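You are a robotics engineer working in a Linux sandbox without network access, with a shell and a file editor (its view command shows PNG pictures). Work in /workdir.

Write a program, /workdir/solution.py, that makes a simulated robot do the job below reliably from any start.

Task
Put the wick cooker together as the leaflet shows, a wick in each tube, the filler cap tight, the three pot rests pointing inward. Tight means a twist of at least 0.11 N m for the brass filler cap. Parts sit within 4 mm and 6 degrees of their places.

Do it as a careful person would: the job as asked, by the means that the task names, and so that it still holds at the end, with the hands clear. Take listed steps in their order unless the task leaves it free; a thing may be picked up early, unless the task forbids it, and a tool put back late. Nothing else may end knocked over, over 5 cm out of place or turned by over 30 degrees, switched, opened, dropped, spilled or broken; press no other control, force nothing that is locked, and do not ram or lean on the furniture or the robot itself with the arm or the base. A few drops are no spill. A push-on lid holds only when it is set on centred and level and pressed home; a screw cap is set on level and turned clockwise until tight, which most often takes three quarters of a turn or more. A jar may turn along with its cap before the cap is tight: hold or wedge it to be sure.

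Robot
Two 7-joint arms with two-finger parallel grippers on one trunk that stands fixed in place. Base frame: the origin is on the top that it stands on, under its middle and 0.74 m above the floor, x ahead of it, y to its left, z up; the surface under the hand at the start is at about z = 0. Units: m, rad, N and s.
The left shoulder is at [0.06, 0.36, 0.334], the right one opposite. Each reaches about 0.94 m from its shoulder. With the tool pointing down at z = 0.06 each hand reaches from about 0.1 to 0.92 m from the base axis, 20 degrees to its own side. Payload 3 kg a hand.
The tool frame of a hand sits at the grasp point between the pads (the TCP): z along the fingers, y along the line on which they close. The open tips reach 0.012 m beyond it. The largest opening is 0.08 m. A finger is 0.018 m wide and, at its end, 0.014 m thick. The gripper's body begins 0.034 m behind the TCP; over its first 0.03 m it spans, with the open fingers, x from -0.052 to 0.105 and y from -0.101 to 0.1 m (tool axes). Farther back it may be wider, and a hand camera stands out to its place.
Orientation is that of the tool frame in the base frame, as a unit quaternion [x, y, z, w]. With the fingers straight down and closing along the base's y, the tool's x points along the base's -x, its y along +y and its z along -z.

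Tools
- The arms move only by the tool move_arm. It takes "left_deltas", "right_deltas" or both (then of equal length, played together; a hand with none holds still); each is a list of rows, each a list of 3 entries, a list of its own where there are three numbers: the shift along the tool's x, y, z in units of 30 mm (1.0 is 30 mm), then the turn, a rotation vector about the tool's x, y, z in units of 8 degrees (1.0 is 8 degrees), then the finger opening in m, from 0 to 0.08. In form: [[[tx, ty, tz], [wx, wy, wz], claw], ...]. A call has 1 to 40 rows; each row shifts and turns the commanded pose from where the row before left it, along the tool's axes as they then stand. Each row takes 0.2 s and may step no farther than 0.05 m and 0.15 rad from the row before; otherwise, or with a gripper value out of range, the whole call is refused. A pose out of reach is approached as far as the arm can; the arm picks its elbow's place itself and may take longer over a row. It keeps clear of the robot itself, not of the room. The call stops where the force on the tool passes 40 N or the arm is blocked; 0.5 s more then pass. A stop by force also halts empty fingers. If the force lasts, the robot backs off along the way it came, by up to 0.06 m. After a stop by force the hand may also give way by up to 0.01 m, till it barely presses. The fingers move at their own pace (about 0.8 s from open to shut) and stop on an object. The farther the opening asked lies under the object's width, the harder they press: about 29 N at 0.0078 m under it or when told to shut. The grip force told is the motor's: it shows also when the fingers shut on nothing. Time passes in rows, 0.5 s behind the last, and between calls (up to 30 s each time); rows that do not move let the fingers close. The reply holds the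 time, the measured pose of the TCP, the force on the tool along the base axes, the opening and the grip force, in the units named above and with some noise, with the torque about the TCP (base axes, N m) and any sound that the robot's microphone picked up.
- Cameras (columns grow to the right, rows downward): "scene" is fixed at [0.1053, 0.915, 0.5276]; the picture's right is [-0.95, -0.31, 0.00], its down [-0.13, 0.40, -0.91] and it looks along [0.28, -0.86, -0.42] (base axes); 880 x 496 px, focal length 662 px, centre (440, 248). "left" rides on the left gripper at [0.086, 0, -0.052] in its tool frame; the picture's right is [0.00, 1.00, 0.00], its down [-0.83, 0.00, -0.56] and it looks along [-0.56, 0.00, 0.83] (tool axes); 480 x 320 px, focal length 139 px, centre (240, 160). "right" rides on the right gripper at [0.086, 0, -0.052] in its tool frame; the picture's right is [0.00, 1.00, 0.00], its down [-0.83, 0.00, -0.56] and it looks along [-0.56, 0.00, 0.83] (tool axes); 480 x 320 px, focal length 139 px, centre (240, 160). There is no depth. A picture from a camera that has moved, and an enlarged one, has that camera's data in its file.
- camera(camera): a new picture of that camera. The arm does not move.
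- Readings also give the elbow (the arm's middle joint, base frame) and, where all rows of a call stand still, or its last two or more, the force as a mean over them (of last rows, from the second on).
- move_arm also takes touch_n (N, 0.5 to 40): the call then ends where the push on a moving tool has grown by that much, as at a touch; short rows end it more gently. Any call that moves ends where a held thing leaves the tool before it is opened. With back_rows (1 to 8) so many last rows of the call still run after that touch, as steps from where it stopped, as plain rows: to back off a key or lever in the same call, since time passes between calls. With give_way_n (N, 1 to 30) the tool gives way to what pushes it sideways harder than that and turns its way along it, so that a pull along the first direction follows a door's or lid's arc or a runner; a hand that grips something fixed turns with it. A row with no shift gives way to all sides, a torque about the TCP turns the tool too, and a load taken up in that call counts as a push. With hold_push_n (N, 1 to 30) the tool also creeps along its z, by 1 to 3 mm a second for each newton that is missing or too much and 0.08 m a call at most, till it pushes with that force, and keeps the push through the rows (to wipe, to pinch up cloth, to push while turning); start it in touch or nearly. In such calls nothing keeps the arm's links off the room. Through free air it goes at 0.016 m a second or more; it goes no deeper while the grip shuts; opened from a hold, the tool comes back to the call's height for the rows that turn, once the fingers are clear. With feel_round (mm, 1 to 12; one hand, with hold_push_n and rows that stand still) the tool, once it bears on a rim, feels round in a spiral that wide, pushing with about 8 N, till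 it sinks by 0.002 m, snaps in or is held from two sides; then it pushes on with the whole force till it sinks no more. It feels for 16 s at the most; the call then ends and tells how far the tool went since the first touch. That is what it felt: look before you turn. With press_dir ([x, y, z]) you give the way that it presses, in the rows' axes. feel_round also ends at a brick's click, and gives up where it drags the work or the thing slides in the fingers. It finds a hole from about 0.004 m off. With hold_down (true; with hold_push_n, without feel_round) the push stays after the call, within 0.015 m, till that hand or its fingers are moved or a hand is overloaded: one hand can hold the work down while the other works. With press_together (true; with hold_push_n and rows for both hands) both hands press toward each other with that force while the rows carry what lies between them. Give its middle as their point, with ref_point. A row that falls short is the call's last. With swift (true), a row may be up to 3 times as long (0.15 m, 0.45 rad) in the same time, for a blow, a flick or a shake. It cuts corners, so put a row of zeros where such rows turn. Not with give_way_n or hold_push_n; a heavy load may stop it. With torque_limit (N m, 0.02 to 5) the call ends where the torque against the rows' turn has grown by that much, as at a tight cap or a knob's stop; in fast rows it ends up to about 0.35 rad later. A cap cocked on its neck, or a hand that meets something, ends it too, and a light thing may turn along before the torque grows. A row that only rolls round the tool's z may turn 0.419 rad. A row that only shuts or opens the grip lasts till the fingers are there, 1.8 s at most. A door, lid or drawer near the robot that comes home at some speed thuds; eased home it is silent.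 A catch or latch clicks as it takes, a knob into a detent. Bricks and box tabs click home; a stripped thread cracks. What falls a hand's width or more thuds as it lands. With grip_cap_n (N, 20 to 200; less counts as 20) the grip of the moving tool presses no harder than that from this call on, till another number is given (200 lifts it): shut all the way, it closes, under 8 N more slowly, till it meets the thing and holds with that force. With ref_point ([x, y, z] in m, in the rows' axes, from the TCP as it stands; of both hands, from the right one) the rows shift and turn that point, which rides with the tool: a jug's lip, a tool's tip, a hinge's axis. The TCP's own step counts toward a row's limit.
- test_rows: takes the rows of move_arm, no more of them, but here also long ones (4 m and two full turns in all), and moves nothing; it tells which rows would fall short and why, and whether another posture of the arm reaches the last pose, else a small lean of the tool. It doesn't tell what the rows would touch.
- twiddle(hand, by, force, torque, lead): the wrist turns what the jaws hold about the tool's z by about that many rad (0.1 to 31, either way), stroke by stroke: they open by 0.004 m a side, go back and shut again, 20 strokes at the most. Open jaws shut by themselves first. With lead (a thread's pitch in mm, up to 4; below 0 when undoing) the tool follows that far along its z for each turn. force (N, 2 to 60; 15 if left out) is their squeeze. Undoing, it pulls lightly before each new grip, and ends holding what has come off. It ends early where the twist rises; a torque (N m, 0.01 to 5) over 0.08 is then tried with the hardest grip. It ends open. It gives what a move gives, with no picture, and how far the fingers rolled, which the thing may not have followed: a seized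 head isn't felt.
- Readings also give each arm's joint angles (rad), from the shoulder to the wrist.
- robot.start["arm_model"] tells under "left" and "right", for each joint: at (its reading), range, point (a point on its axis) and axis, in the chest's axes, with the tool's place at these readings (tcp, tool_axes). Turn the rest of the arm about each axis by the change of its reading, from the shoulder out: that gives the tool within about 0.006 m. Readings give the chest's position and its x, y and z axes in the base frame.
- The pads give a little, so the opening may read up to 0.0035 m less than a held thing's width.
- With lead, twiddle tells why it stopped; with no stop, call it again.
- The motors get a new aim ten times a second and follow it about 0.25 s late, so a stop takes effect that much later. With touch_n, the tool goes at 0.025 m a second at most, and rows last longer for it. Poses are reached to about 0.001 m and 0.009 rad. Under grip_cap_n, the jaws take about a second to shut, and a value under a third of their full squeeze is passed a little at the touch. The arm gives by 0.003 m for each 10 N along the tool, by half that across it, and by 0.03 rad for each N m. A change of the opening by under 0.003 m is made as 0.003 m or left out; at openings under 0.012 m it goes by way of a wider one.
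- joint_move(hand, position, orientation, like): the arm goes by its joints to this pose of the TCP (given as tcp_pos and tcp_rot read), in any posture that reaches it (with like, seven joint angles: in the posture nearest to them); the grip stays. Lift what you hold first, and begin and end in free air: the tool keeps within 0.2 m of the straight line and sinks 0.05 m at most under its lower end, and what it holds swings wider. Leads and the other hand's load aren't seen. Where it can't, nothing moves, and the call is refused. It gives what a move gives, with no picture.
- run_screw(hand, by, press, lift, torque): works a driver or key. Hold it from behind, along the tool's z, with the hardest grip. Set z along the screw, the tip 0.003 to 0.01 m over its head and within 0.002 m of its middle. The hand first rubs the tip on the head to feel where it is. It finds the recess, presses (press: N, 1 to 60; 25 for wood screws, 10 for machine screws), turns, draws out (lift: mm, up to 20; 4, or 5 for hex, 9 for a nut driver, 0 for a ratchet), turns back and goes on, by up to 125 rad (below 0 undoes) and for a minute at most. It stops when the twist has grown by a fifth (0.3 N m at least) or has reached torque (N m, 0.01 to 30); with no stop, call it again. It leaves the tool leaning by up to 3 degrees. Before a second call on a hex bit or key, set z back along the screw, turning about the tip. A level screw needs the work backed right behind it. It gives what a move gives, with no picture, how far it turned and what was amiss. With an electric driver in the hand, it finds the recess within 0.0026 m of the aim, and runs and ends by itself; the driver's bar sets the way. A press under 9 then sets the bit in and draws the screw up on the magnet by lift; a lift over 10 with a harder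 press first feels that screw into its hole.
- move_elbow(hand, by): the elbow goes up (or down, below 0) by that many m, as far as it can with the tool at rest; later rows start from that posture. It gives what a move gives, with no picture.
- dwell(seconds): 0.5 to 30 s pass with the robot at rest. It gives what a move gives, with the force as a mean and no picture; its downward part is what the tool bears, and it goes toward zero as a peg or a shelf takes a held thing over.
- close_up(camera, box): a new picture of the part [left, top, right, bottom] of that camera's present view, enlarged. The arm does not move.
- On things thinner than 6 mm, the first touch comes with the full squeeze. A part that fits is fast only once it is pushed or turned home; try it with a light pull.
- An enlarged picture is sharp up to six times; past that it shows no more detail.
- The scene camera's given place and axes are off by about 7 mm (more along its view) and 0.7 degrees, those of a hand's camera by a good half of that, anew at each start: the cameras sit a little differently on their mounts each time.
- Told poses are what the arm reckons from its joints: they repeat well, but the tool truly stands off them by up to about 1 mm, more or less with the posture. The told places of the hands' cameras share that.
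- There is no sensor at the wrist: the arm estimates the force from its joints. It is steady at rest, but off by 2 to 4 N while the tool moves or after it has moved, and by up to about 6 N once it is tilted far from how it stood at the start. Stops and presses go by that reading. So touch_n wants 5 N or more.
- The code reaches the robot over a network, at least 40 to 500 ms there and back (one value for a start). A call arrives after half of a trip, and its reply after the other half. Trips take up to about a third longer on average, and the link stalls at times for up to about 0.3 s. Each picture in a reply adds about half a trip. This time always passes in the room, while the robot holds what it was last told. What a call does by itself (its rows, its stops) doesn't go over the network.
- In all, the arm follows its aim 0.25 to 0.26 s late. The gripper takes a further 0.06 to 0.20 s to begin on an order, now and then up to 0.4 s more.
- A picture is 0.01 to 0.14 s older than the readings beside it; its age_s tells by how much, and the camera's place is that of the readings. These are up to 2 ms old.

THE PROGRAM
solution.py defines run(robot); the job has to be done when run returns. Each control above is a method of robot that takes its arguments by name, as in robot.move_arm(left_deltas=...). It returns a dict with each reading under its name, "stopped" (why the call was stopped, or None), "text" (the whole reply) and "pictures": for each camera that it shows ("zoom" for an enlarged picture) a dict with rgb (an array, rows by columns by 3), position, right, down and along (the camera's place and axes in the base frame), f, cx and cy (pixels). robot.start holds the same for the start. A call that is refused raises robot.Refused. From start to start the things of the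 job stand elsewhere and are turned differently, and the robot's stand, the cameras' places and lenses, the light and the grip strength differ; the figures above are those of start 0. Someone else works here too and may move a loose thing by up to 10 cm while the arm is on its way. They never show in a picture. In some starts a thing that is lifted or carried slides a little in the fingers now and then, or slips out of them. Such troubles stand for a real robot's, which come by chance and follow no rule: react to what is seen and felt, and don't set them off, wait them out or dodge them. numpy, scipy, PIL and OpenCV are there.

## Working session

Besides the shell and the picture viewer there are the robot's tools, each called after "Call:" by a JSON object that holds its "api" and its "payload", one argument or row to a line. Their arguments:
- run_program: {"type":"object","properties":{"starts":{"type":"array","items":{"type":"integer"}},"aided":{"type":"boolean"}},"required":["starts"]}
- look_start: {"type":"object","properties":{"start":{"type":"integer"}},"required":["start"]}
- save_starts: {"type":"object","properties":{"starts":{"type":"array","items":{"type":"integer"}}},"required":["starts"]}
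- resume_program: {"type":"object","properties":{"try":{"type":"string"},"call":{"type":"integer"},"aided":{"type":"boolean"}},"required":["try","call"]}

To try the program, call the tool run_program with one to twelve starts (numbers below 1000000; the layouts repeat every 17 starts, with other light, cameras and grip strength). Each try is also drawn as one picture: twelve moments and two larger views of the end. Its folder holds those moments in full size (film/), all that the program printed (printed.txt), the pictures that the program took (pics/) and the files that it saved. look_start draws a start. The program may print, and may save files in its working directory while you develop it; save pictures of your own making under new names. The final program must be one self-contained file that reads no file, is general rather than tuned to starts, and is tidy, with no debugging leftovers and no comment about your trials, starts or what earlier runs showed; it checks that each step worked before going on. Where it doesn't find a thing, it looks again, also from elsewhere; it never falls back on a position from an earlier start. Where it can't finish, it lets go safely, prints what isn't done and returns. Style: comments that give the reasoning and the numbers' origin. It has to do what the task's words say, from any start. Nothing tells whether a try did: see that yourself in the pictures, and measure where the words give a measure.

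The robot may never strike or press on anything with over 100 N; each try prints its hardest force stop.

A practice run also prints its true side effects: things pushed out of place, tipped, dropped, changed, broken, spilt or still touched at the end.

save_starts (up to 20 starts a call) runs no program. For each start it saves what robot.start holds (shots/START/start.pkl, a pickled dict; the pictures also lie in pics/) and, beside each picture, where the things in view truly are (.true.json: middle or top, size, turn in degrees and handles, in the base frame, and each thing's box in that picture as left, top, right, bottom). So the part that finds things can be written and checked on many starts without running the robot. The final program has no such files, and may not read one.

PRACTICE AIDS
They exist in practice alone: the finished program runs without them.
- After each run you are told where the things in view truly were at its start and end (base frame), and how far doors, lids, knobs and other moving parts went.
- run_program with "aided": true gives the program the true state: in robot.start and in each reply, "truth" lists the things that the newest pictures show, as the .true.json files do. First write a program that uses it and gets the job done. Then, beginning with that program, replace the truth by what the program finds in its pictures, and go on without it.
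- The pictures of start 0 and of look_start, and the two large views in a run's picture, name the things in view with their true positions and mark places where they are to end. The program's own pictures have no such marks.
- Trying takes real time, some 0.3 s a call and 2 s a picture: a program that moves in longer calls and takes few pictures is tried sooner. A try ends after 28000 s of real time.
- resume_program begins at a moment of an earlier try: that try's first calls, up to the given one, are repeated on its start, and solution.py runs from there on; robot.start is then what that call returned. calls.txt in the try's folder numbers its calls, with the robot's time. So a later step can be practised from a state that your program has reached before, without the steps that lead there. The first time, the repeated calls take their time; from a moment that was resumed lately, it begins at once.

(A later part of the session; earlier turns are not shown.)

```bash
cd /workdir && cat src/e_find.py src/f_room.py
```

```text
# ----------------------------------------------------------------------------------------------
# Finding things
# ----------------------------------------------------------------------------------------------
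def disc(radius):
    return np.r_[circle(radius, 16), circle(radius / 2, 8)]


def blob_score(chart, colour, levels, inside, outside):
    """How well a patch of this colour stands out at these heights. Squaring favours what all views agree on."""
    images = [chart.colour(colour, z)**2 for z in levels]
    return np.mean([chart.gather(image, inside) - chart.gather(image, outside) for image in images], 0)


def rim_score(chart, radius, z):
    """How much of a circle of this radius is drawn by edges that run along it."""
    grain, around = chart.grain(z), circle(radius, 120)
    twice = np.exp(2j * np.arctan2(around[:, 1], around[:, 0]))
    score = chart.gather(grain.real, around, twice.real) + chart.gather(grain.imag, around, twice.imag)
    return cv2.GaussianBlur(score, (0, 0), .002 / chart.pitch)


def guesses(kind, chart, count, base=BOARD_TOP):
    """Rough poses for a thing of this kind that stands at the height `base`, the likeliest first."""
    shape = SHAPES[kind]
    top, yaws, least = base + shape.height, np.zeros(1), .6
    if kind == 'board':
        yaws, least = np.radians(np.arange(-20, 21, 2)), .3
        border = shape.creases[:, :3]
        scores = [blob_score(chart, 'blue', [BOARD_TOP], (border * [.9, .96, 0]) @ spin.T, (border * [1.1, 1.04, 0]) @ spin.T)
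                  for spin in turn(yaws[:, None] * UP)]
    elif kind == 'tank':
        least = .2
        scores = [blob_score(chart, 'green', [BOARD_TOP + TANK_TOP], np.r_[circle(.098), circle(.072)],
                             np.r_[circle(.106), circle(.058)])]
    elif kind == 'cap':
        scores, least = [blob_score(chart, 'brass', [top - .004], disc(.009), circle(.021))], .45
    elif kind == 'spreader':
        scores = [blob_score(chart, 'iron', [base + .01], disc(.023), circle(.038))]
    elif kind == 'wick':
        scores = [blob_score(chart, 'cotton', top - np.array([.003, .013, .023]), disc(.003), circle(.009))]
    elif kind == 'rest':
        yaws, least = np.radians(np.arange(0, 360, 10)), .35
        leg = blob_score(chart, 'iron', top - np.array([.03, .05, .07]), disc(.003), circle(.014))
        arm = np.arange(0, .04, .002)[:, None] * [1, 0, 0]
        flanks = np.r_[arm + [0, .01, 0], arm - [0, .01, 0], [[.05, 0, 0]] * 8, [[-.016, 0, 0]] * 8]
        scores = [(leg + blob_score(chart, 'iron', [top - .004], arm @ spin.T, flanks @ spin.T)) / 2
                  for spin in turn(yaws[:, None] * UP)]
    else:
        least = .4
        scores = [np.max([rim_score(chart, shape.radius - .0013, top + z) for z in (-.008, -.002, .004)], 0)]
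    scores = np.array(scores)
    for cell in chart.peaks(scores.max(0), least, .025, count):
        yaw = yaws[scores[:, cell[0], cell[1]].argmax()]
        yield Part(kind, Pose(chart.grid[cell] + base * UP * (kind != 'board'), turn(UP * yaw)))


def lying_guesses(kind, chart, count):
    """Rough poses of a thing that lies on its side, on the bench or on top of something."""
    shape = SHAPES[kind]
    along = np.linspace(.004, shape.height - .004, 24)[:, None] * UP
    if kind == 'rest':
        arm = np.linspace([.008, 0, .122], [.038, 0, .122], 12)
        inside = np.r_[along, arm]
        outside = np.r_[along - [.012, 0, 0], along[:-4] + [.012, 0, 0], arm + .012 * UP, arm - .016 * UP]
    else:
        inside = np.vstack([along + [x * shape.radius, 0, 0] for x in (-.4, .4)])
        outside = np.vstack([along + [x * (shape.radius + .005), 0, 0] for x in (-1, 1)]
                            + [[[0, 0, -.007], [0, 0, shape.height + .007]]] * 8)
    middle = shape.height / 2 * UP
    offsets = np.r_[inside, outside] - middle
    weights = np.r_[np.full(len(inside), 1 / len(inside)), np.full(len(outside), -1 / len(outside))]
    # It lies level at any height, or is propped up with either end on the board; a rest on either face.
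    postures = [(0, z) for z in np.arange(0, .08, .008)]
    postures += [(slope, BOARD_TOP + middle[2] * abs(np.sin(slope))) for slope in (.3, .55, .8, -.3, -.55, -.8)]
    sides, yaws = ((1, -1), np.arange(0, 360, 9)) if kind == 'rest' else ((1,), np.arange(0, 180, 9))
    poses = [Pose((shape.flat + z) * UP, turn(UP * yaw) @ turn([slope + side * np.pi / 2, 0, 0]))
             for (slope, z), yaw, side in product(postures, np.radians(yaws), sides)]
    images = [chart.colour(FALLS_AS[kind], shape.flat + z)**2 for z in np.arange(0, .12, .008)]
    score, best = np.zeros(chart.grid.shape[:2]), np.zeros(chart.grid.shape[:2], int)
    for index, pose in enumerate(poses):
        points = pose(offsets)
        levels = np.clip(np.round((points[:, 2] - shape.flat) / .008).astype(int), 0, len(images) - 1)
        match = sum(chart.gather(images[level], points[on], weights[on] * on.sum())
                    for level in set(levels) for on in [levels == level])
        score, best = np.maximum(score, match), np.where(match > score, index, best)
    for cell in chart.peaks(score, .3, .025, count):
        yield Part(kind, poses[best[cell]].shifted(chart.grid[cell]) @ Pose(-middle))


# How far (rad) a thing leans when it stands across the board's edge, or in its holder.
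LEAN = {'cap': .3, 'spreader': .17, 'narrow': .14, 'wide': .1, 'shield': .07, 'wick': .02, 'rest': .04}


def locate(part, views, others, ground, reach=.005):
    """Fit a loose part near its rough pose. A standing one is tilted about the feature that it was found by."""
    kind, shape, others = part.kind, part.shape, [other for other in others if other is not part]
    if part.lies():
        pivot, slack = shape.height / 2 * UP, [.004, .004, .006, .5 * (kind == 'rest'), .15, .08]
        axes = turn(UP * np.arctan2(part.pose.R[1, 2], part.pose.R[0, 2]))
    else:
        pivot, axes = (.01 if kind == 'spreader' else shape.height) * UP, np.eye(3)
        slack = [.004, .004, .003, LEAN[kind], LEAN[kind], .08 * (kind == 'rest')]
    free = Fit(part, views, slack, Pose(part.pose(pivot), axes), others).search(reach)
    found, at = free.pose(), free.pose()(pivot)
    # A small tilt or rise is hard to tell from none, and none is far more likely. Only a rest leans in its holder.
    if part.lies():
        up = UP @ found.R * [kind != 'rest', 1, 0]
        R, height, turns = turn(-swing(found.R @ unit(up))) @ found.R, shape.flat, [0, 0, .03]
    else:
        R, turns = (found.R, [LEAN[kind]] * 3) if kind == 'rest' else (np.eye(3), [0] * 3)
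        height = pivot[2] * R[2, 2]
    level = Part(kind, Pose(np.r_[at[:2], ground(at) + height], R) @ Pose(-pivot))
    if R[:, 2] @ found.R[:, 2] < np.cos(.15) or abs(ground(at) + height - at[2]) > .015:
        return free
    level = Fit(level, views, [.002, .002, .0005] + turns, others=others).search(.003)
    return level if level.support > free.support - .08 else free


def strip_end(view, inside, beyond):
    """The point between these two at which an evenly coloured strip ends, if it shows an end."""
    line = np.linspace(inside, beyond, int(np.linalg.norm(view.pixels(inside) - view.pixels(beyond))) + 10)
    aside = unit(np.cross(beyond - inside, inside - view.camera().p))
    light = cv2.blur(np.exp(view.sample(line + np.linspace(-.001, .001, 5)[:, None, None] * aside)), (3, 5))[2]
    change = np.linalg.norm(np.log(light[6:] / light[:-6]), axis=1) * view.shows(line[6:])
    marked = change > .11 + 2 * change[:len(change) // 5].mean()  # more than the strip's own grain and sheen
    first = np.argmax(marked)
    steepest = np.linalg.norm(light[6:] - light[:-6], axis=1)[first:first + 7].argmax()
    return line[3 + first + steepest] if marked.any() else None


def rest_ends(rest, eye):
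    """Seen edge on, a rest shows only two ends: that of its top and that of its leg. Each with a way across it."""
    side = np.sign(rest.pose.inverse()(eye)[0])
    ends = ([.017 - .023 * side, 0, .128], [-.014 * side, 0, 0]), ([.006 * side, 0, 0], [0, 0, -.025])
    return [(rest.pose(end), rest.pose.R @ way) for end, way in ends]


def rest_by_ends(rest, views, slack, frame):
    """How a rest hangs in its own plane, from a view of each of its two ends."""
    eye = views[0].camera().p
    normal, pull = np.diag(np.array(slack)**-2.), np.zeros(6)
    for view, (end, way) in zip(views, rest_ends(rest, eye)):
        seen = strip_end(view, end - way, end + way)
        if seen is not None:
            across = unit(np.cross(rest.pose.R[:, 1], seen - eye)) / .0003  # about a pixel
            row = np.r_[across @ frame.R, np.cross(end - frame.p, across) @ frame.R]
            normal, pull = normal + np.outer(row, row), pull + row * (across @ (seen - end))
    return Fit(rest, views, slack, frame).pose(np.linalg.solve(normal, pull))


def tube_mouth(view, near):
    """The middle of the dark hole at `near`: it ends where the light is halfway up to that of the brass rim."""
    rays, radii = circle(1, 24), np.arange(.001, .009, .00005)
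    for _ in range(5):
        light = np.exp(view.sample(near + radii[:, None] * rays[:, None])[..., 0])
        rim = radii[(light > (light.max(1) + light.min(1))[:, None] / 2).argmax(1)]
        near = near + 1.6 * np.mean(rim[:, None] * rays, 0)
    return near if rim.std() < .0004 and .0035 < rim.mean() < .0062 else None  # blur makes a hole look smaller


def sight_tubes(view, middle):
    """Where the empty tubes' mouths seem to lie, to a camera that may stand a centimetre off."""
    def glint(view, logs):
        return COLOURS['brass'](*tint(view, logs)) * ramp(tint(view, logs)[2], -1, 0)

    chart = Chart([view], middle, .09, .001)
    brass = chart.mean(middle[2] + TUBE_TOP, glint)
    rings = cv2.dilate(chart.gather(brass, circle(.0064)) - chart.gather(brass, circle(.003)), np.ones((5, 5)))
    rings = cv2.blur(rings, (3, 3))
    stars = [TUBES @ turn(UP * angle).T for angle in np.radians(np.arange(0, 60, 1.5))]
    scores = np.array([chart.gather(rings, star) for star in stars])
    for cell in chart.peaks(scores.max(0), .1, 1, 1):
        star = chart.grid[cell] + stars[scores.argmax(0)[cell]] + (middle[2] + TUBE_TOP) * UP
        mouths = [tube_mouth(view, near) for near in star]
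        return np.array([mouth for mouth in mouths if mouth is not None])
    return np.zeros((0, 3))


def solve_mount(views, middle):
    """The camera's shift and turn on its mount that make all views agree on the tubes, and the tank's pose."""
    seen = [(view, sight_tubes(view, middle)) for view in views]
    seen = [(view, mouths) for view, mouths in seen if len(mouths) == 6]
    if len(seen) < 4:
        raise Trouble('the tubes could not be made out')
    spoke = seen[0][1][0] - seen[0][1].mean(0)
    first = Pose(middle, turn(UP * (np.arctan2(spoke[1], spoke[0]) - np.pi / 6)))
    sightings = []
    for view, mouths in seen:
        order = np.argmax(TUBES @ first.R.T @ (mouths - mouths.mean(0)).T, 1)
        sightings.append((view, view.pixels(mouths[order])))

    def placed(x):
        return Pose(first.p + x[6:9], first.R @ turn(UP * x[9]))

    def misses(x):
        mouths = placed(x)(TUBES + TUBE_TOP * UP)
        off = [(view.pixels(mouths, x[:6]) - pixels) * .15 / view.f / .0002 for view, pixels in sightings]
        return np.r_[np.ravel(off), x[:3] / .01, x[3:6] / .02, x[8] / .002]

    result = least_squares(misses, np.zeros(10), x_scale=.001)
    if result.fun[:-7].std() > 2:
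        raise Trouble('the views of the tubes do not agree')
    return result.x[:6], placed(result.x)


def turn_tank(tank, views, others=()):
    """Fit the tank whichever way it is turned: brass shows at its neck, with the cap on or off."""
    chart = Chart(views, tank.pose.p, .12)
    brass = chart.colour('brass', BOARD_TOP + NECK_TOP)
    brass = chart.gather(brass, np.r_[circle(.008), circle(.01)]) - chart.gather(brass, circle(.02))
    spokes = chart.grid - tank.pose.p
    fits = []
    for cell in chart.peaks(brass * (np.abs(np.linalg.norm(spokes[..., :2], axis=2) - NECK[0]) < .008), .12, .03, 3):
        turned = Part('tank', Pose(tank.pose.p, turn(UP * np.arctan2(spokes[cell][1], spokes[cell][0]))))
        # A fit that is a third of a turn off matches all but the neck, so the brass counts too.
        fits.append((Fit(turned, views, [.003, .003, .0005, 0, 0, .03], others=others).search(), brass[cell]))
    return max(fits, key=lambda pair: pair[0].support + .3 * pair[1], default=[None])[0]
# ----------------------------------------------------------------------------------------------
# Keeping clear
# ----------------------------------------------------------------------------------------------
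# The hand as boxes in the tool frame: from (x, |y|, z) to (x, |y|, z). A finger's y counts from its pad.
FINGER = np.array([[-.009, 0, -.007, .009, .014, .012],
                   [-.011, .001, -.02, .011, .021, -.007],
                   [-.011, .003, -.035, .011, .029, -.02]])
BODY = np.array([[-.022, -.102, -.06, .022, .102, -.034],  # the palm
                 [-.031, -.102, -.11, .031, .102, -.06],
                 [-.035, -.1, -.15, .035, .1, -.11],  # the flange, with its buttons and its cable
                 [-.045, -.03, -.265, .045, .03, -.11],  # the last joint's housing
                 [-.03, -.045, -.265, .03, .045, -.11],
                 [-.054, -.018, -.087, -.03, .018, -.046],  # a box on the back of the hand
                 [.03, -.007, -.105, .085, .007, -.065],  # the camera's stalk
                 [.075, -.014, -.087, .11, .014, -.049]])  # the camera
FRONT_WALL, RIGHT_WALL = .365, -.585  # from the board's middle, with 15 mm to spare
TALLEST = .14  # a pot rest in its holder
TALLEST_LOOSE = .1  # the wind shield, as the tallest thing that someone may set down elsewhere


def corners(boxes):
    points = np.array([box[[x, y, z]] for box in boxes for x in (0, 3) for y in (1, 4) for z in (2, 5)])
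    return np.r_[points, points * [1, -1, 1]]


def box_gap(boxes, points):
    """How far the nearest of these points is from the boxes; below 0 if one is inside."""
    folded = np.c_[points[:, 0], np.abs(points[:, 1]), points[:, 2]][:, None]
    out = np.maximum(boxes[:, :3] - folded, folded - boxes[:, 3:])
    return np.min(np.linalg.norm(np.maximum(out, 0), axis=2) + np.minimum(out.max(2), 0), initial=1.)


def ball_gap(middles, radii, points):
    return np.min(np.linalg.norm(points[:, None] - middles, axis=2) - radii, initial=1.)


class Clearance:
    """How far an arm stays from all else.

    The fingers may touch `target`; nothing may go below `floor`. The other arm is taken to be parked by
    then, unless this is about a move that begins `now`.
    """

    def __init__(self, bench, arm, opening, target=None, floor=0., now=False):
        self.bench, self.arm, self.floor = bench, arm, floor
        self.fingers, self.hull = FINGER + [0, opening / 2, 0] * 2, corners(BODY)
        self.load = arm.load.shape if arm.load and not target else None
        if self.load:
            self.hull = np.r_[self.hull, around(arm.hold, self.load.radius, 0, self.load.height)]
        other = bench.other(arm)
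        idle = other.joints[None] if now else other.postures([bench.parking(other)])[0]
        skins = [thing.skin() for thing in bench.things() if thing not in (target, arm.load)]
        self.points = np.vstack(skins + [bench.holders, other.poses(idle)[0](corners(BODY))])
        self.target = target.skin() if target else np.zeros((0, 3))
        self.idle = other.links(idle)[0]
        # Upright cylinders (middle, radius, top): the arms' feet and the trunk's mast.
        self.posts = [(each.pivots[0][:2], radius, top) for each in bench.arms for radius, top in ((.1, .2), (.07, .33))]
        self.posts.append((np.zeros(2), .06, 2.))

    def room(self, points):
        """The distance of points from the floor, the board and the leaflet that stands behind it."""
        x, y, z = np.moveaxis(self.bench.board.inverse()(points), -1, 0)
        board = np.maximum.reduce([np.abs(x) - BOARD_HALF[0], np.abs(y) - BOARD_HALF[1], z - BOARD_TOP])
        leaflet = np.maximum.reduce([(z - 1.4 * (x - .163)) / 1.72, z - .27, np.abs(y) - .3])
        return np.minimum.reduce([z - self.floor, board, leaflet])

    def far_gaps(self, joints):
        """For each posture, how far the hand and the arm stay from the walls and from the robot itself."""
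        (p, R), links = self.arm.chain(joints)[2:], self.arm.links(joints)
        outer = np.concatenate([self.hull @ R.transpose(0, 2, 1) + p[:, None], links[:, 5:]], 1)
        x, y, _ = np.moveaxis(self.bench.board.inverse()(outer), -1, 0)
        gaps = [FRONT_WALL - x, y - RIGHT_WALL]
        gaps += [np.maximum(np.linalg.norm(outer[..., :2] - middle, axis=2) - radius, outer[..., 2] - top)
                 for middle, radius, top in self.posts]
        gaps += [np.linalg.norm(outer - links[:, ball, None], axis=2) - ARM_RADII[ball] for ball in range(3)]
        # The robot stops 2 to 4 cm short of its other arm.
        gaps += [np.linalg.norm(outer - middle, axis=2) - radius - .025 for middle, radius in zip(self.idle, ARM_RADII)]
        return np.min(np.minimum.reduce(gaps) - np.r_[np.zeros(len(self.hull)), ARM_RADII[5:]], 1)

    def load_gap(self, points):
        """How far these points of the tool's frame are from a cylinder round what the hand carries."""
        if not self.load:
            return 1.
        x, y, z = self.arm.hold.inverse()(points).T
        return np.min(np.maximum.reduce([np.hypot(x, y) - self.load.radius, -z, z - self.load.height]), initial=1.)

    def gaps(self, joints):
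        """For each posture, the gap of the fingers and that of the rest of the arm with what it carries."""
        tips, radii, gaps = corners(self.fingers), ARM_RADII[-4:], []
        for p, R, wrist in zip(*self.arm.chain(joints)[2:], self.arm.links(joints)[:, -4:]):
            hull = self.hull @ R.T + p
            reached = np.r_[hull, wrist, [p]]
            near = self.points[np.all((self.points > reached.min(0) - .08) & (self.points < reached.max(0) + .08), 1)]
            local = (near - p) @ R
            gaps.append((min(box_gap(self.fingers, local[np.abs(local).max(1) < .11]), self.room(tips @ R.T + p).min()),
                         min(box_gap(BODY, np.r_[local, (self.target - p) @ R]), self.load_gap(local),
                             self.room(hull).min(), ball_gap(wrist, radii, near), np.min(self.room(wrist) - radii))))
        return np.minimum(gaps, self.far_gaps(joints)[:, None] + [1, 0])


class Bench:
    """What is known of the work place, and moves that keep clear of it."""

    def __init__(self, arms):
        self.arms = arms
        self.board = Pose([.36, 0, 0])  # a cautious stand-in until the board has been seen
        self.tank, self.parts = None, []
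        self.holders = np.zeros((0, 3))
        self.floor = TALLEST  # ways across stay above this, since not all below is known

    def other(self, arm):
        return self.arms[arm is self.arms[0]]

    def things(self):
        for arm in self.arms:
            if arm.load:
                arm.load.pose = arm.tool @ arm.hold
        return [part for part in self.parts if not part.lost] + [self.tank] * bool(self.tank)

    def ground(self, point):
        """The height of what a thing at this point would stand on."""
        radius = np.linalg.norm((point - self.tank.pose.p)[:2])
        on_board = np.all(np.abs(self.board.inverse()(point)[:2]) < BOARD_HALF)
        return BOARD_TOP * on_board + max(TANK_TOP * (radius < .102), PLATE_TOP * (radius < .06))

    def mounted(self):
        return [part for part in self.parts if part.seat]

    def move_tank(self, pose):
        self.tank.pose = pose
        for part in self.mounted():
            part.pose = pose @ part.seat

    def route(self, arm, goal, detours):
        """The lowest way to the goal: straight up, across by the joints, straight down."""
        clearance, ways = Clearance(self, arm, arm.jaw, floor=self.floor, now=True), []
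        at_goal = arm.postures([goal])[0][0]
        for detour in detours:
            for height in np.arange(.13, .47, .03):
                stops = [pose.shifted(max(height - pose.p[2], 0) * UP) for pose in [arm.aim] + detour + [goal]]
                joints, room = arm.postures(stops)
                if arm.aim.p[2] >= height:
                    joints[0], room[0] = arm.joints, 1.
                if room.min() > 0 and clearance.gaps(joints[-1:]).min() > -.01:
                    rise, descent = (clearance.far_gaps(np.linspace(low, high, 8))
                                     for low, high in ((arm.joints, joints[0]), (at_goal, joints[-1])))
                    if rise.min() < min(0, rise[0] - .001) or descent.min() < min(0, descent[0] - .001):
                        continue
                    path = np.vstack([np.linspace(first, last, 14) for first, last in zip(joints, joints[1:])])
                    gaps = clearance.gaps(path).min(1)
                    if gaps.min() > .015:
                        return stops, joints
                    if gaps.min() > min(0, gaps[0] - .001):
                        ways.append((gaps[1:].min() - .01 * height, stops, joints))
        if not ways:
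            raise Trouble('there is no clear way for the %s arm' % arm.side)
        return max(ways, key=lambda way: way[0])[1:]  # near a wall or an arm's foot, no way is wide

    def follow(self, arm, stops, joints):
        if stops[0].p[2] > arm.aim.p[2] + .001:
            arm.go(stops[0])
        for pose, first, last in zip(stops[1:], joints, joints[1:]):
            # Short swings keep the robot to the path that was checked.
            postures = np.linspace(first, last, int(np.abs(last - first)[:6].max()) + 2)[1:]
            for waypoint, posture in zip(arm.poses(postures)[:-1] + [pose], postures):
                before = arm.aim, arm.joints
                try:
                    arm.swing_to(waypoint, posture)
                except Stop:
                    arm.swing_to(*before)  # away from whatever may be in the way
                    raise

    def travel(self, arm, goal):
        """Go to a pose anywhere. The robot may refuse a swing that it finds too tight; then go by a wider way."""
        open_air = [Pose([.42, .8 * arm.pivots[0][1], .42], tool_rotation(0))]
        try:
            self.follow(arm, *self.route(arm, goal, [[], open_air]))
        except Refusal:
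            self.follow(arm, *self.route(arm, goal, [open_air]))
        if arm.aim.p[2] > goal.p[2] + .001:
            arm.go(goal, .005, touch_n=10.)

    def parking(self, arm):
        """Where an arm waits: high up, and turned such that its wide shoulder points away from the board."""
        yaw = -.5 * np.sign(arm.pivots[0][1])
        return Pose(arm.pivots[0] + .3 * heading(yaw) + .47 * UP, tool_rotation(yaw))

    def park(self, arm):
        if np.linalg.norm(arm.aim.p - self.parking(arm).p) > .02:
            self.travel(arm, self.parking(arm))

    def take_turn(self, arm):
        self.park(self.other(arm))

    def hidden(self, points, eyes, subject=None):
        """For each eye, the share of these points that things other than the subject hide."""
        hidden = np.zeros((len(eyes), len(points)), bool)
        for thing in self.things():
            if thing is not subject and not any(thing is arm.load for arm in self.arms):
                hidden |= thing.hides(points[None], np.array(eyes)[:, None])
        return hidden.mean(1)

    def viewpoints(self, arm, middle, distance):
        """Tool poses in reach from which the camera has `middle` in sight, clear of the fingertips."""
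        poses = []
        # The tool leans back by the first angle; the second is that from the fingers' axis to the line of sight.
        for lean, off_axis in np.radians([(0, 28), (-45, 17)]):
            for yaw in np.radians(np.arange(0, 360, 15)):
                R = tool_rotation(yaw, lean)
                sight = R @ [-np.sin(off_axis), 0, np.cos(off_axis)]
                poses += [Pose(middle - scale * distance * sight - R @ arm.eye.p, R) for scale in (1, 1.25, 1.6)]
        poses = [pose for pose in poses if pose.p[2] > self.floor + .028]
        joints, room = arm.postures(poses)
        return [pose for pose, spare in zip(poses, room) if spare > .1], joints[room > .1]

    def look(self, arm, points, distance, count=1, subject=None, unlike=()):
        """Pictures of these points from `count` sides, which also differ from the eyes in `unlike`."""
        self.take_turn(arm)
        middle = (points.min(0) + points.max(0)) / 2
        poses, joints = self.viewpoints(arm, middle, distance)
        views, unlike = [], [unit(eye - middle) for eye in unlike]
        if not poses:
            return views
        eyes = np.array([pose(arm.eye.p) for pose in poses])
        steepness = np.array([pose.R[2, 2] for pose in poses])
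        cost = 8 * np.linalg.norm(eyes - middle, axis=1) / distance
        if subject:
            cost += 10 * self.hidden(subject.sketch(), eyes, subject)
        clearance, failures = Clearance(self, arm, arm.jaw, floor=self.floor), 0
        while len(views) < count and np.isfinite(cost).any() and failures < 4:
            apart = [np.linalg.norm(unit(eyes - middle) - way, axis=1) for way in unlike]
            apart = np.min(apart + [np.full(len(eyes), .7)], 0)
            # The same wrist angle in every view would leave a camera's mount poorly known.
            alike = sum(.5 * (np.abs(steepness - view.tool.R[2, 2]) < .05) for view in views)
            best = np.argmin(cost + .5 * np.linalg.norm(joints - arm.joints, axis=1) - 8 * apart + alike)
            cost[best] = np.inf
            if clearance.gaps(joints[best, None]).min() > .016:
                try:
                    self.travel(arm, poses[best])
                except Trouble:
                    failures += 1
                    continue
                views.append(arm.picture(points))
                unlike.append(unit(eyes[best] - middle))
        return views
```

```bash
cd /workdir && sed -n 1,330p src/g_job.py
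```

```text
# ----------------------------------------------------------------------------------------------
# The job
# ----------------------------------------------------------------------------------------------
Handling = namedtuple('Handling', 'name depth wall width opening release entry drop')
# depth: how far the fingertips reach down over the part. wall: the radius at which a part too wide
# for the jaws is pinched by its wall. width: what the jaws then read. opening, release: the jaws before
# and after. entry: the height over its seat at which the part first meets something. drop: the height
# at which it is let go; the shield's is what keeps the inner finger above the wide sleeve's rim.
HANDLING = {
    'cap': Handling('filler cap', .011, 0, .0259, .042, .04, .009, 0),
    'wick': Handling('wick', .02, 0, .0089, .024, .018, .043, .001),
    'narrow': Handling('narrow sleeve', .021, 0, .0573, .076, .066, .066, .001),
    'wide': Handling('wide sleeve', .016, .0484, .003, .02, .008, .085, .001),
    'shield': Handling('wind shield', .0105, .0652, .003, .02, .008, .095, .014),
    'spreader': Handling('flame spreader', .012, 0, .0138, .03, .026, .008, .001),
    'rest': Handling('pot rest', .02, 0, .0052, .025, .016, .03, .001),
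}
SLEEVES = ('narrow', 'wide', 'shield')
CAP_LOOSE, CAP_TIGHT = .061, .058  # the height of the cap's foot over the tank's
CAP_TORQUE = .2  # N m: well over the .11 that is asked for, and short of the .3 that turns the tank
CAP_JAWS = .034  # opened wider, the fingers would graze the tubes as they go round the cap
PROBES = np.array([[0, 0, -.15], [.08, 0, 0]])  # points of the tool by which two poses are compared
SEEN = .5  # the least share of an outline that counts as seeing the thing


class Step:
    """A step of the leaflet: a kind of part and its seat in the tank's frame."""

    def __init__(self, kind, seat):
        self.kind, self.seat, self.how = kind, seat, HANDLING[kind]
        self.chances = 0  # how many more attempts the present grip on a part gets
        self.part, self.done = None, False  # the part that has been set there; whether it was seen to be right


def leaflet_steps():
    return ([Step('cap', Pose(NECK + CAP_LOOSE * UP))]
            + [Step('wick', Pose(tube + PLATE_TOP * UP)) for tube in TUBES]
            + [Step('narrow', Pose(PLATE_TOP * UP)), Step('wide', Pose(PLATE_TOP * UP)),
               Step('shield', Pose(TANK_TOP * UP)),
               Step('spreader', Pose((PLATE_TOP + .0845 - .008) * UP))]  # its spigot dips 8 mm into the narrow sleeve
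            + [Step('rest', socket.shifted(TANK_TOP * UP)) for socket in SOCKETS])


def opening_for(part, tool):
    """How far the jaws open to go round a part; a lying one may be askew to the 18 mm wide pads."""
    if not part.lies():
        return HANDLING[part.kind].opening
    sine = abs(tool.R[:, 1] @ part.pose.R[:, 2])
    return (part.shape.girth + .018 * sine) / np.sqrt(1 - sine**2) + .009


def spins(kind, fine=False):
    """The turns about its axis that make no difference to a part."""
    degrees = 360 if kind == 'rest' else 3 if fine else 15
    return [Pose(R=turn(UP * angle)) for angle in np.radians(np.arange(0, 360, degrees))]


def grips(kind, fine=False):
    """Ways to hold a standing part, as the tool's lean and its pose in the part's frame; fine ones are for tight spots."""
    how = HANDLING[kind]
    depth = max(how.depth - .005, .007) if fine else how.depth
    leans = np.radians(sorted(np.arange(-48, 49, 8 if fine else 12), key=abs))
    for lean, yaw in product(leans, (0, np.pi) if how.wall or kind == 'rest' else (0,)):
        # The middle of the pads, such that a fingertip's lowest corner is at the wanted depth.
        R = tool_rotation(yaw, lean)
        pads = (SHAPES[kind].height - depth + .007 * np.cos(lean) + .009 * abs(np.sin(lean))) * UP + [0, how.wall, 0]
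        yield lean, Pose(pads - .005 * R[:, 2], R)


def across(part, lean, skew, ground):
    """Tool poses across a lying part, which leave 36 mm at the end that the fingers lean to for the other hand."""
    for end, depth in product((1,) if part.kind == 'rest' else (1, -1), np.arange(.036, .059, .004)):
        axis = end * part.pose.R[:, 2]
        R = tool_rotation(np.arctan2(axis[1], axis[0]) + skew, np.arcsin(axis[2]) + lean)
        pads = part.middle() + (part.shape.height / 2 - depth) * axis * (-1 if lean < 0 else 1)
        tool = Pose(pads - .004 * R[:, 2], R)
        yield tool.shifted(max(ground(pads) + .0005 - tool(corners(FINGER))[:, 2].min(), 0) * UP)


def meeting_poses(hold, towards, y):
    """Poses for a hand that holds a part out to the other one. Together the hands form a V that points ahead and down."""
    def axes(middle, side):
        return np.c_[middle, side, np.cross(middle, side)]

    own = axes(unit(UP - hold.R[:, 2]), unit(UP + hold.R[:, 2]))
    return [Pose([x, y, .26], turn([0, -pitch, 0]) @ turn([roll, 0, 0]) @ axes(-UP, [0, towards, 0]) @ own.T)
            for x, pitch, roll in product((.42, .46, .5), (0, .3, .6, .9), (0, .25, -.25))]


def centred(part, tool, width):
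    """The part's pose in the tool's frame, once the pads have moved it to their middle and set it square."""
    hold, grip = tool.inverse() @ part.pose, part.pose.inverse() @ tool
    side = unit(grip.R[:, 1] * ([1, 1, 0] if part.kind != 'rest' else [1, 0, 0] if width > .008 else [0, 1, 0]))
    anchor = grip.p - side * (grip.p @ side - np.copysign(HANDLING[part.kind].wall, grip.p @ side))
    sine = np.cross(hold.R @ side, [0, 1, 0])
    R = turn(unit(sine) * np.arcsin(np.linalg.norm(sine))) @ hold.R
    return Pose(hold(anchor) * [1, 0, 1] - R @ anchor, R)


def way_out(part):
    """From a grip on the part to where the open fingers are clear of it."""
    return (part.shape.flat + .025) * UP if part.lies() else (HANDLING[part.kind].depth + .015) * part.pose.R[:, 2]


def framing(part, margin=.012):
    return around(part.pose, part.shape.radius + margin, -margin / 2, part.shape.height + margin / 2)


def retry(times, action, *arguments):
    for attempt in range(times):
        try:
            return action(*arguments)
        except Trouble as trouble:
            if attempt == times - 1:
                raise
            print('Trying again: %s.' % trouble)


class Job:
    def __init__(self, robot):
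        self.arms = [Arm(robot, side) for side in ('right', 'left')]
        self.bench = Bench(self.arms)
        self.steps = leaflet_steps()
        self.failures = []  # an arm's side and a tool pose that it did not get to

    # Getting to know the place ----------------------------------------------------------------
    def get_ready(self):
        for arm in self.arms:
            arm.go(arm.aim.shifted(max(.34 - arm.aim.p[2], 0) * UP))
        self.find_board()
        for arm in self.arms:
            retry(4, self.calibrate, arm)
        retry(3, self.find_tank)
        for patch in self.patches():
            if any(self.missing(kind) for kind in HANDLING):
                self.scan(patch)
        if not self.missing('rest'):
            self.bench.floor = TALLEST_LOOSE

    def find_board(self):
        bench, views = self.bench, []
        for x, lean in ((.42, -.4), (.5, -.6), (.36, -.1), (.46, -.2)):
            for arm in self.arms:
                with suppress(Trouble):
                    bench.travel(arm, Pose([x, .75 * arm.pivots[0][1], .34], tool_rotation(0, lean)))
                    view = arm.picture()
                    arm.cast = colour_cast(view)
                    views.append(view)
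            if len({view.arm for view in views}) == 2:
                chart = Chart(views, [.35, 0], [.4, .8], .004)
                board, tank = next(guesses('board', chart, 1), None), next(guesses('tank', chart, 1), None)
                if board and tank:
                    bench.board, bench.tank = Fit(board, views, [.01, .01, 0, 0, 0, .03]).search(.01).pose(), tank
                    return
        raise Trouble('the board with the tank was not found')

    def calibrate(self, arm):
        """A camera sits up to a centimetre off its told place; the tank's tubes serve to measure that."""
        tank = self.bench.tank
        views = self.bench.look(arm, framing(tank, .03), .22)
        mouths = sight_tubes(views[0], tank.pose.p) if views else []
        if len(mouths) < 6:
            self.guess_tank(arm)
            raise Trouble('the tubes could not be made out')
        tank.pose = Pose(np.r_[mouths.mean(0)[:2], BOARD_TOP])
        views = self.bench.look(arm, around(tank.pose, .06, TUBE_TOP, TUBE_TOP), .15, 5)
        arm.mount, tank.pose = solve_mount(views, tank.pose.p)

    def guess_tank(self, arm):
        tank = self.bench.tank
        views = self.bench.look(arm, framing(tank, .11), .3, 2)
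        guess = next(guesses('tank', Chart(views, tank.pose.p, .25), 1), None) if views else None
        if not guess:
            raise Trouble('the tank was not found')
        self.bench.move_tank(Pose(guess.pose.p, tank.pose.R))

    def find_tank(self):
        """Find the tank and the way it is turned afresh, with a free hand."""
        bench = self.bench
        arm = min(self.arms, key=lambda arm: (bool(arm.load), np.linalg.norm(arm.tool.p - bench.tank.pose.p)))
        views = bench.look(arm, framing(bench.tank), .22, 3)
        guess = next(guesses('tank', Chart(views, bench.tank.pose.p, .14), 1), None) if views else None
        fit = guess and turn_tank(guess, views, bench.mounted())
        if not fit or fit.support < SEEN:
            self.guess_tank(arm)
            raise Trouble('the tank could not be made out')
        bench.move_tank(fit.pose())

    def see_tank(self, views):
        """Measure the tank in new views: it stands loose, and any touch may have shifted it."""
        bench = self.bench
        fit = Fit(bench.tank, views, [.002, .002, .0002, 0, 0, .01], others=bench.things()).search(.002)
        if fit.support < SEEN:
            retry(3, self.find_tank)
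            raise Trouble('the tank was not where it had been')
        bench.move_tank(fit.pose())

    def missing(self, kind):
        return sum(step.kind == kind for step in self.steps) - sum(part.kind == kind for part in self.bench.things())

    def patches(self):
        """Places to look at: the board's halves first, then its parts and surroundings more closely."""
        spots = [(-.03, -.24), (-.03, .25), (.03, -.22), (0, .2), (0, .42), (0, -.42), (0, 0)]
        return [self.bench.board([x, y, 0]) for x, y in spots + [(-.2, y) for y in (-.2, .2, 0, -.42, .42)]]

    def scan(self, middle, radius=.22, fallen=None):
        """Look over a patch of the bench for whatever is missing; of the kind `fallen` also in odd places."""
        bench = self.bench
        arm = max(self.arms, key=lambda arm: (not arm.load, len(bench.viewpoints(arm, middle, .33)[0])))
        views = bench.look(arm, around(Pose(middle), radius, 0, .06), .33, 3)
        if len(views) < 2:
            return
        chart = Chart(views, middle, radius + .08)
        for kind in filter(self.missing, HANDLING):
            for guess in guesses(kind, chart, 12):
                taken = any(np.linalg.norm((guess.pose.p - thing.pose.p)[:2]) < (.1 if thing is bench.tank else .02)
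                            for thing in bench.things())
                if self.missing(kind) and not taken:
                    fit = locate(guess, views, bench.things(), bench.ground)
                    if fit.support > (.65 if kind == 'rest' else SEEN):  # a rest's leg matches any upright edge
                        bench.parts.append(Part(kind, fit.pose()))
                        if kind in ('wick', 'rest'):  # their holders stay behind
                            bench.holders = np.r_[bench.holders, around(Pose(fit.pose().p), .01, .015, .026)]
        if fallen and self.missing(fallen):
            self.find_fallen(fallen, chart)

    def find_fallen(self, kind, chart):
        """A part that has fallen may lie on its side, or stand on the tank or on what is mounted there."""
        bench, eyes = self.bench, [view.camera().p for view in chart.views]
        rough = list(lying_guesses(kind, chart, 6)) if kind in FALLS_AS else []
        if kind != 'rest':
            for base in BOARD_TOP + np.array([TANK_TOP, PLATE_TOP] + [TUBE_TOP, .131, .15] * (kind != 'wick')):
                rough += [guess for guess in guesses(kind, chart, 8, base)
                          if np.linalg.norm((guess.pose.p - bench.tank.pose.p)[:2]) < .11]
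        known = np.array([thing.middle() for thing in bench.things() if thing.kind == kind] + [np.full(3, np.inf)])
        fits = [locate(guess, chart.views, bench.things(), bench.ground) for guess in rough
                if bench.hidden(guess.sketch(), eyes).mean() < .5
                and (guess.lies() or np.linalg.norm((known - guess.middle())[:, :2], axis=1).min() > .009)]
        # Off the board more is asked of a fit, since the stripes of a cloth can match .7 of an outline.
        fits = [fit for fit in fits if fit.support > (.58 if bench.ground(fit.part.middle()) else .72)]
        if fits:
            fit = max(fits, key=lambda fit: fit.support)
            bench.parts.append(Part(kind, fit.pose()))

    def loose(self, kind):
        return [part for part in self.bench.things() if part.kind == kind and not part.seat]

    def choose(self, step):
        """A loose part for the step, with a plan to take it. What was lost from sight is searched for first."""
        bench, patches = self.bench, self.patches()
        for part in [part for part in bench.parts if part.kind == step.kind and part.lost]:
            bench.parts.remove(part)
            spot = part.middle() * [1, 1, 0]
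            self.scan(spot, .15, step.kind)
            patches.sort(key=lambda patch: np.linalg.norm(patch - spot))
        for patch in patches:
            if not self.loose(step.kind):
                self.scan(patch, .18, step.kind)
        # The nearest part first, but one that lies low is easier to take when the others are gone.
        seat = bench.tank.pose(step.seat.p)
        parts = sorted(self.loose(step.kind), key=lambda part: np.linalg.norm(part.pose.p - seat)
                       + (part.lies() and part.middle()[2] < TANK_TOP))
        for part in parts:
            with suppress(Trouble):
                return part, *self.plan(part, step, self.arms)
        for part in parts:
            part.lost = True  # it may have been seen wrongly
        raise Trouble('no %s was found within reach' % step.how.name)

    # Planning ---------------------------------------------------------------------------------
    def easiest(self, arm, part, poses, opening, approach, sight):
        """Of these tool poses at a part, the one with the most room and the best view, and its cost."""
        bench, clearance = self.bench, Clearance(self.bench, arm, opening, part)
        joints, room = arm.postures([pose.shifted(share * approach) for share in (0, .5, 1) for pose in poses])
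        joints, room = joints.reshape(3, -1, 7), room.reshape(3, -1).min(0)
        # Cloths lie beyond the board's ends, so the hand had better stay low over the board only.
        hull = np.array([bench.board.inverse()(pose(corners(np.r_[BODY, clearance.fingers]))) for pose in poses])
        overhang = np.max(ramp(np.abs(hull[..., 1]), BOARD_HALF[1], .46) * ramp(hull[..., 2], .13, 0), 1)
        hidden = bench.hidden(sight, [pose(arm.eye.p) for pose in poses], part)
        costs = np.where(room > .05, .1 / np.maximum(room, .05) + 2 * overhang + 2 * hidden, np.inf)
        for side, failed in self.failures:
            if side == arm.side:
                costs += [4 * np.exp(-np.sum((pose(PROBES) - failed(PROBES))**2) / .08**2) for pose in poses]
        best, least = None, np.inf
        for index in np.argsort(costs):
            if costs[index] < least and clearance.gaps(joints[:1, index]).min() > -.001:
                fingers, body = clearance.gaps(joints[:, index]).min(0)
                cost = costs[index] + 2 * np.exp(-fingers / .002) + 3 * np.exp(-body / .008)
                if fingers > -.001 and body > .002 and cost < least:
                    best, least = poses[index], cost
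        return best, least

    def at_part(self, arm, part, poses):
        opening = opening_for(part, poses[0])
        if opening > OPEN:
            return None, np.inf
        return self.easiest(arm, part, poses, opening, way_out(part) + .04 * UP, part.sketch())

    def at_seat(self, arm, step, grip):
        how = step.how
        placed = Part(step.kind, self.bench.tank.pose @ step.seat.shifted(how.drop * UP))
        poses = [placed.pose @ spin @ grip for spin in spins(step.kind)]
        mouth = around(placed.pose, .004, *2 * [how.entry - how.drop + .002])
        return self.easiest(arm, placed, poses, how.release, (self.clear_height(step) + .005) * UP, mouth)

    def clear_height(self, step):
        """How high over its seat a part passes over all that is on the tank."""
        tops = [part.seat.p[2] + part.shape.height for part in self.bench.mounted()]
        return max(tops + [TUBE_TOP]) + .012 - step.seat.p[2]

    def plan(self, part, step, arms):
        """The arm and the grip that suit both the part's place and its seat, and the tool's pose at the part."""
        best = (self.plan_fallen if part.lies() else self.plan_standing)(part, step, arms)
        if not best:
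            raise Trouble('the %s cannot be reached' % step.how.name)
        return best

    def plan_standing(self, part, step, arms):
        best, least = None, np.inf
        for fine in (False, True):
            for (lean, grip), arm in product(grips(part.kind, fine), arms):
                cost = 2.5 * abs(lean) + 1.5 * np.linalg.norm((part.pose.p - arm.pivots[0])[:2]) + .5 * fine
                if cost < least:
                    pose, at_part = self.at_part(arm, part, [part.pose @ spin @ grip for spin in spins(part.kind, fine)])
                    cost += at_part
                if cost < least:
                    cost += self.at_seat(arm, step, grip)[1]
                if cost < least:
                    best, least = (arm, pose), cost
            if least < 6:  # more means a gap of a few millimetres, or a pose that has failed before
```

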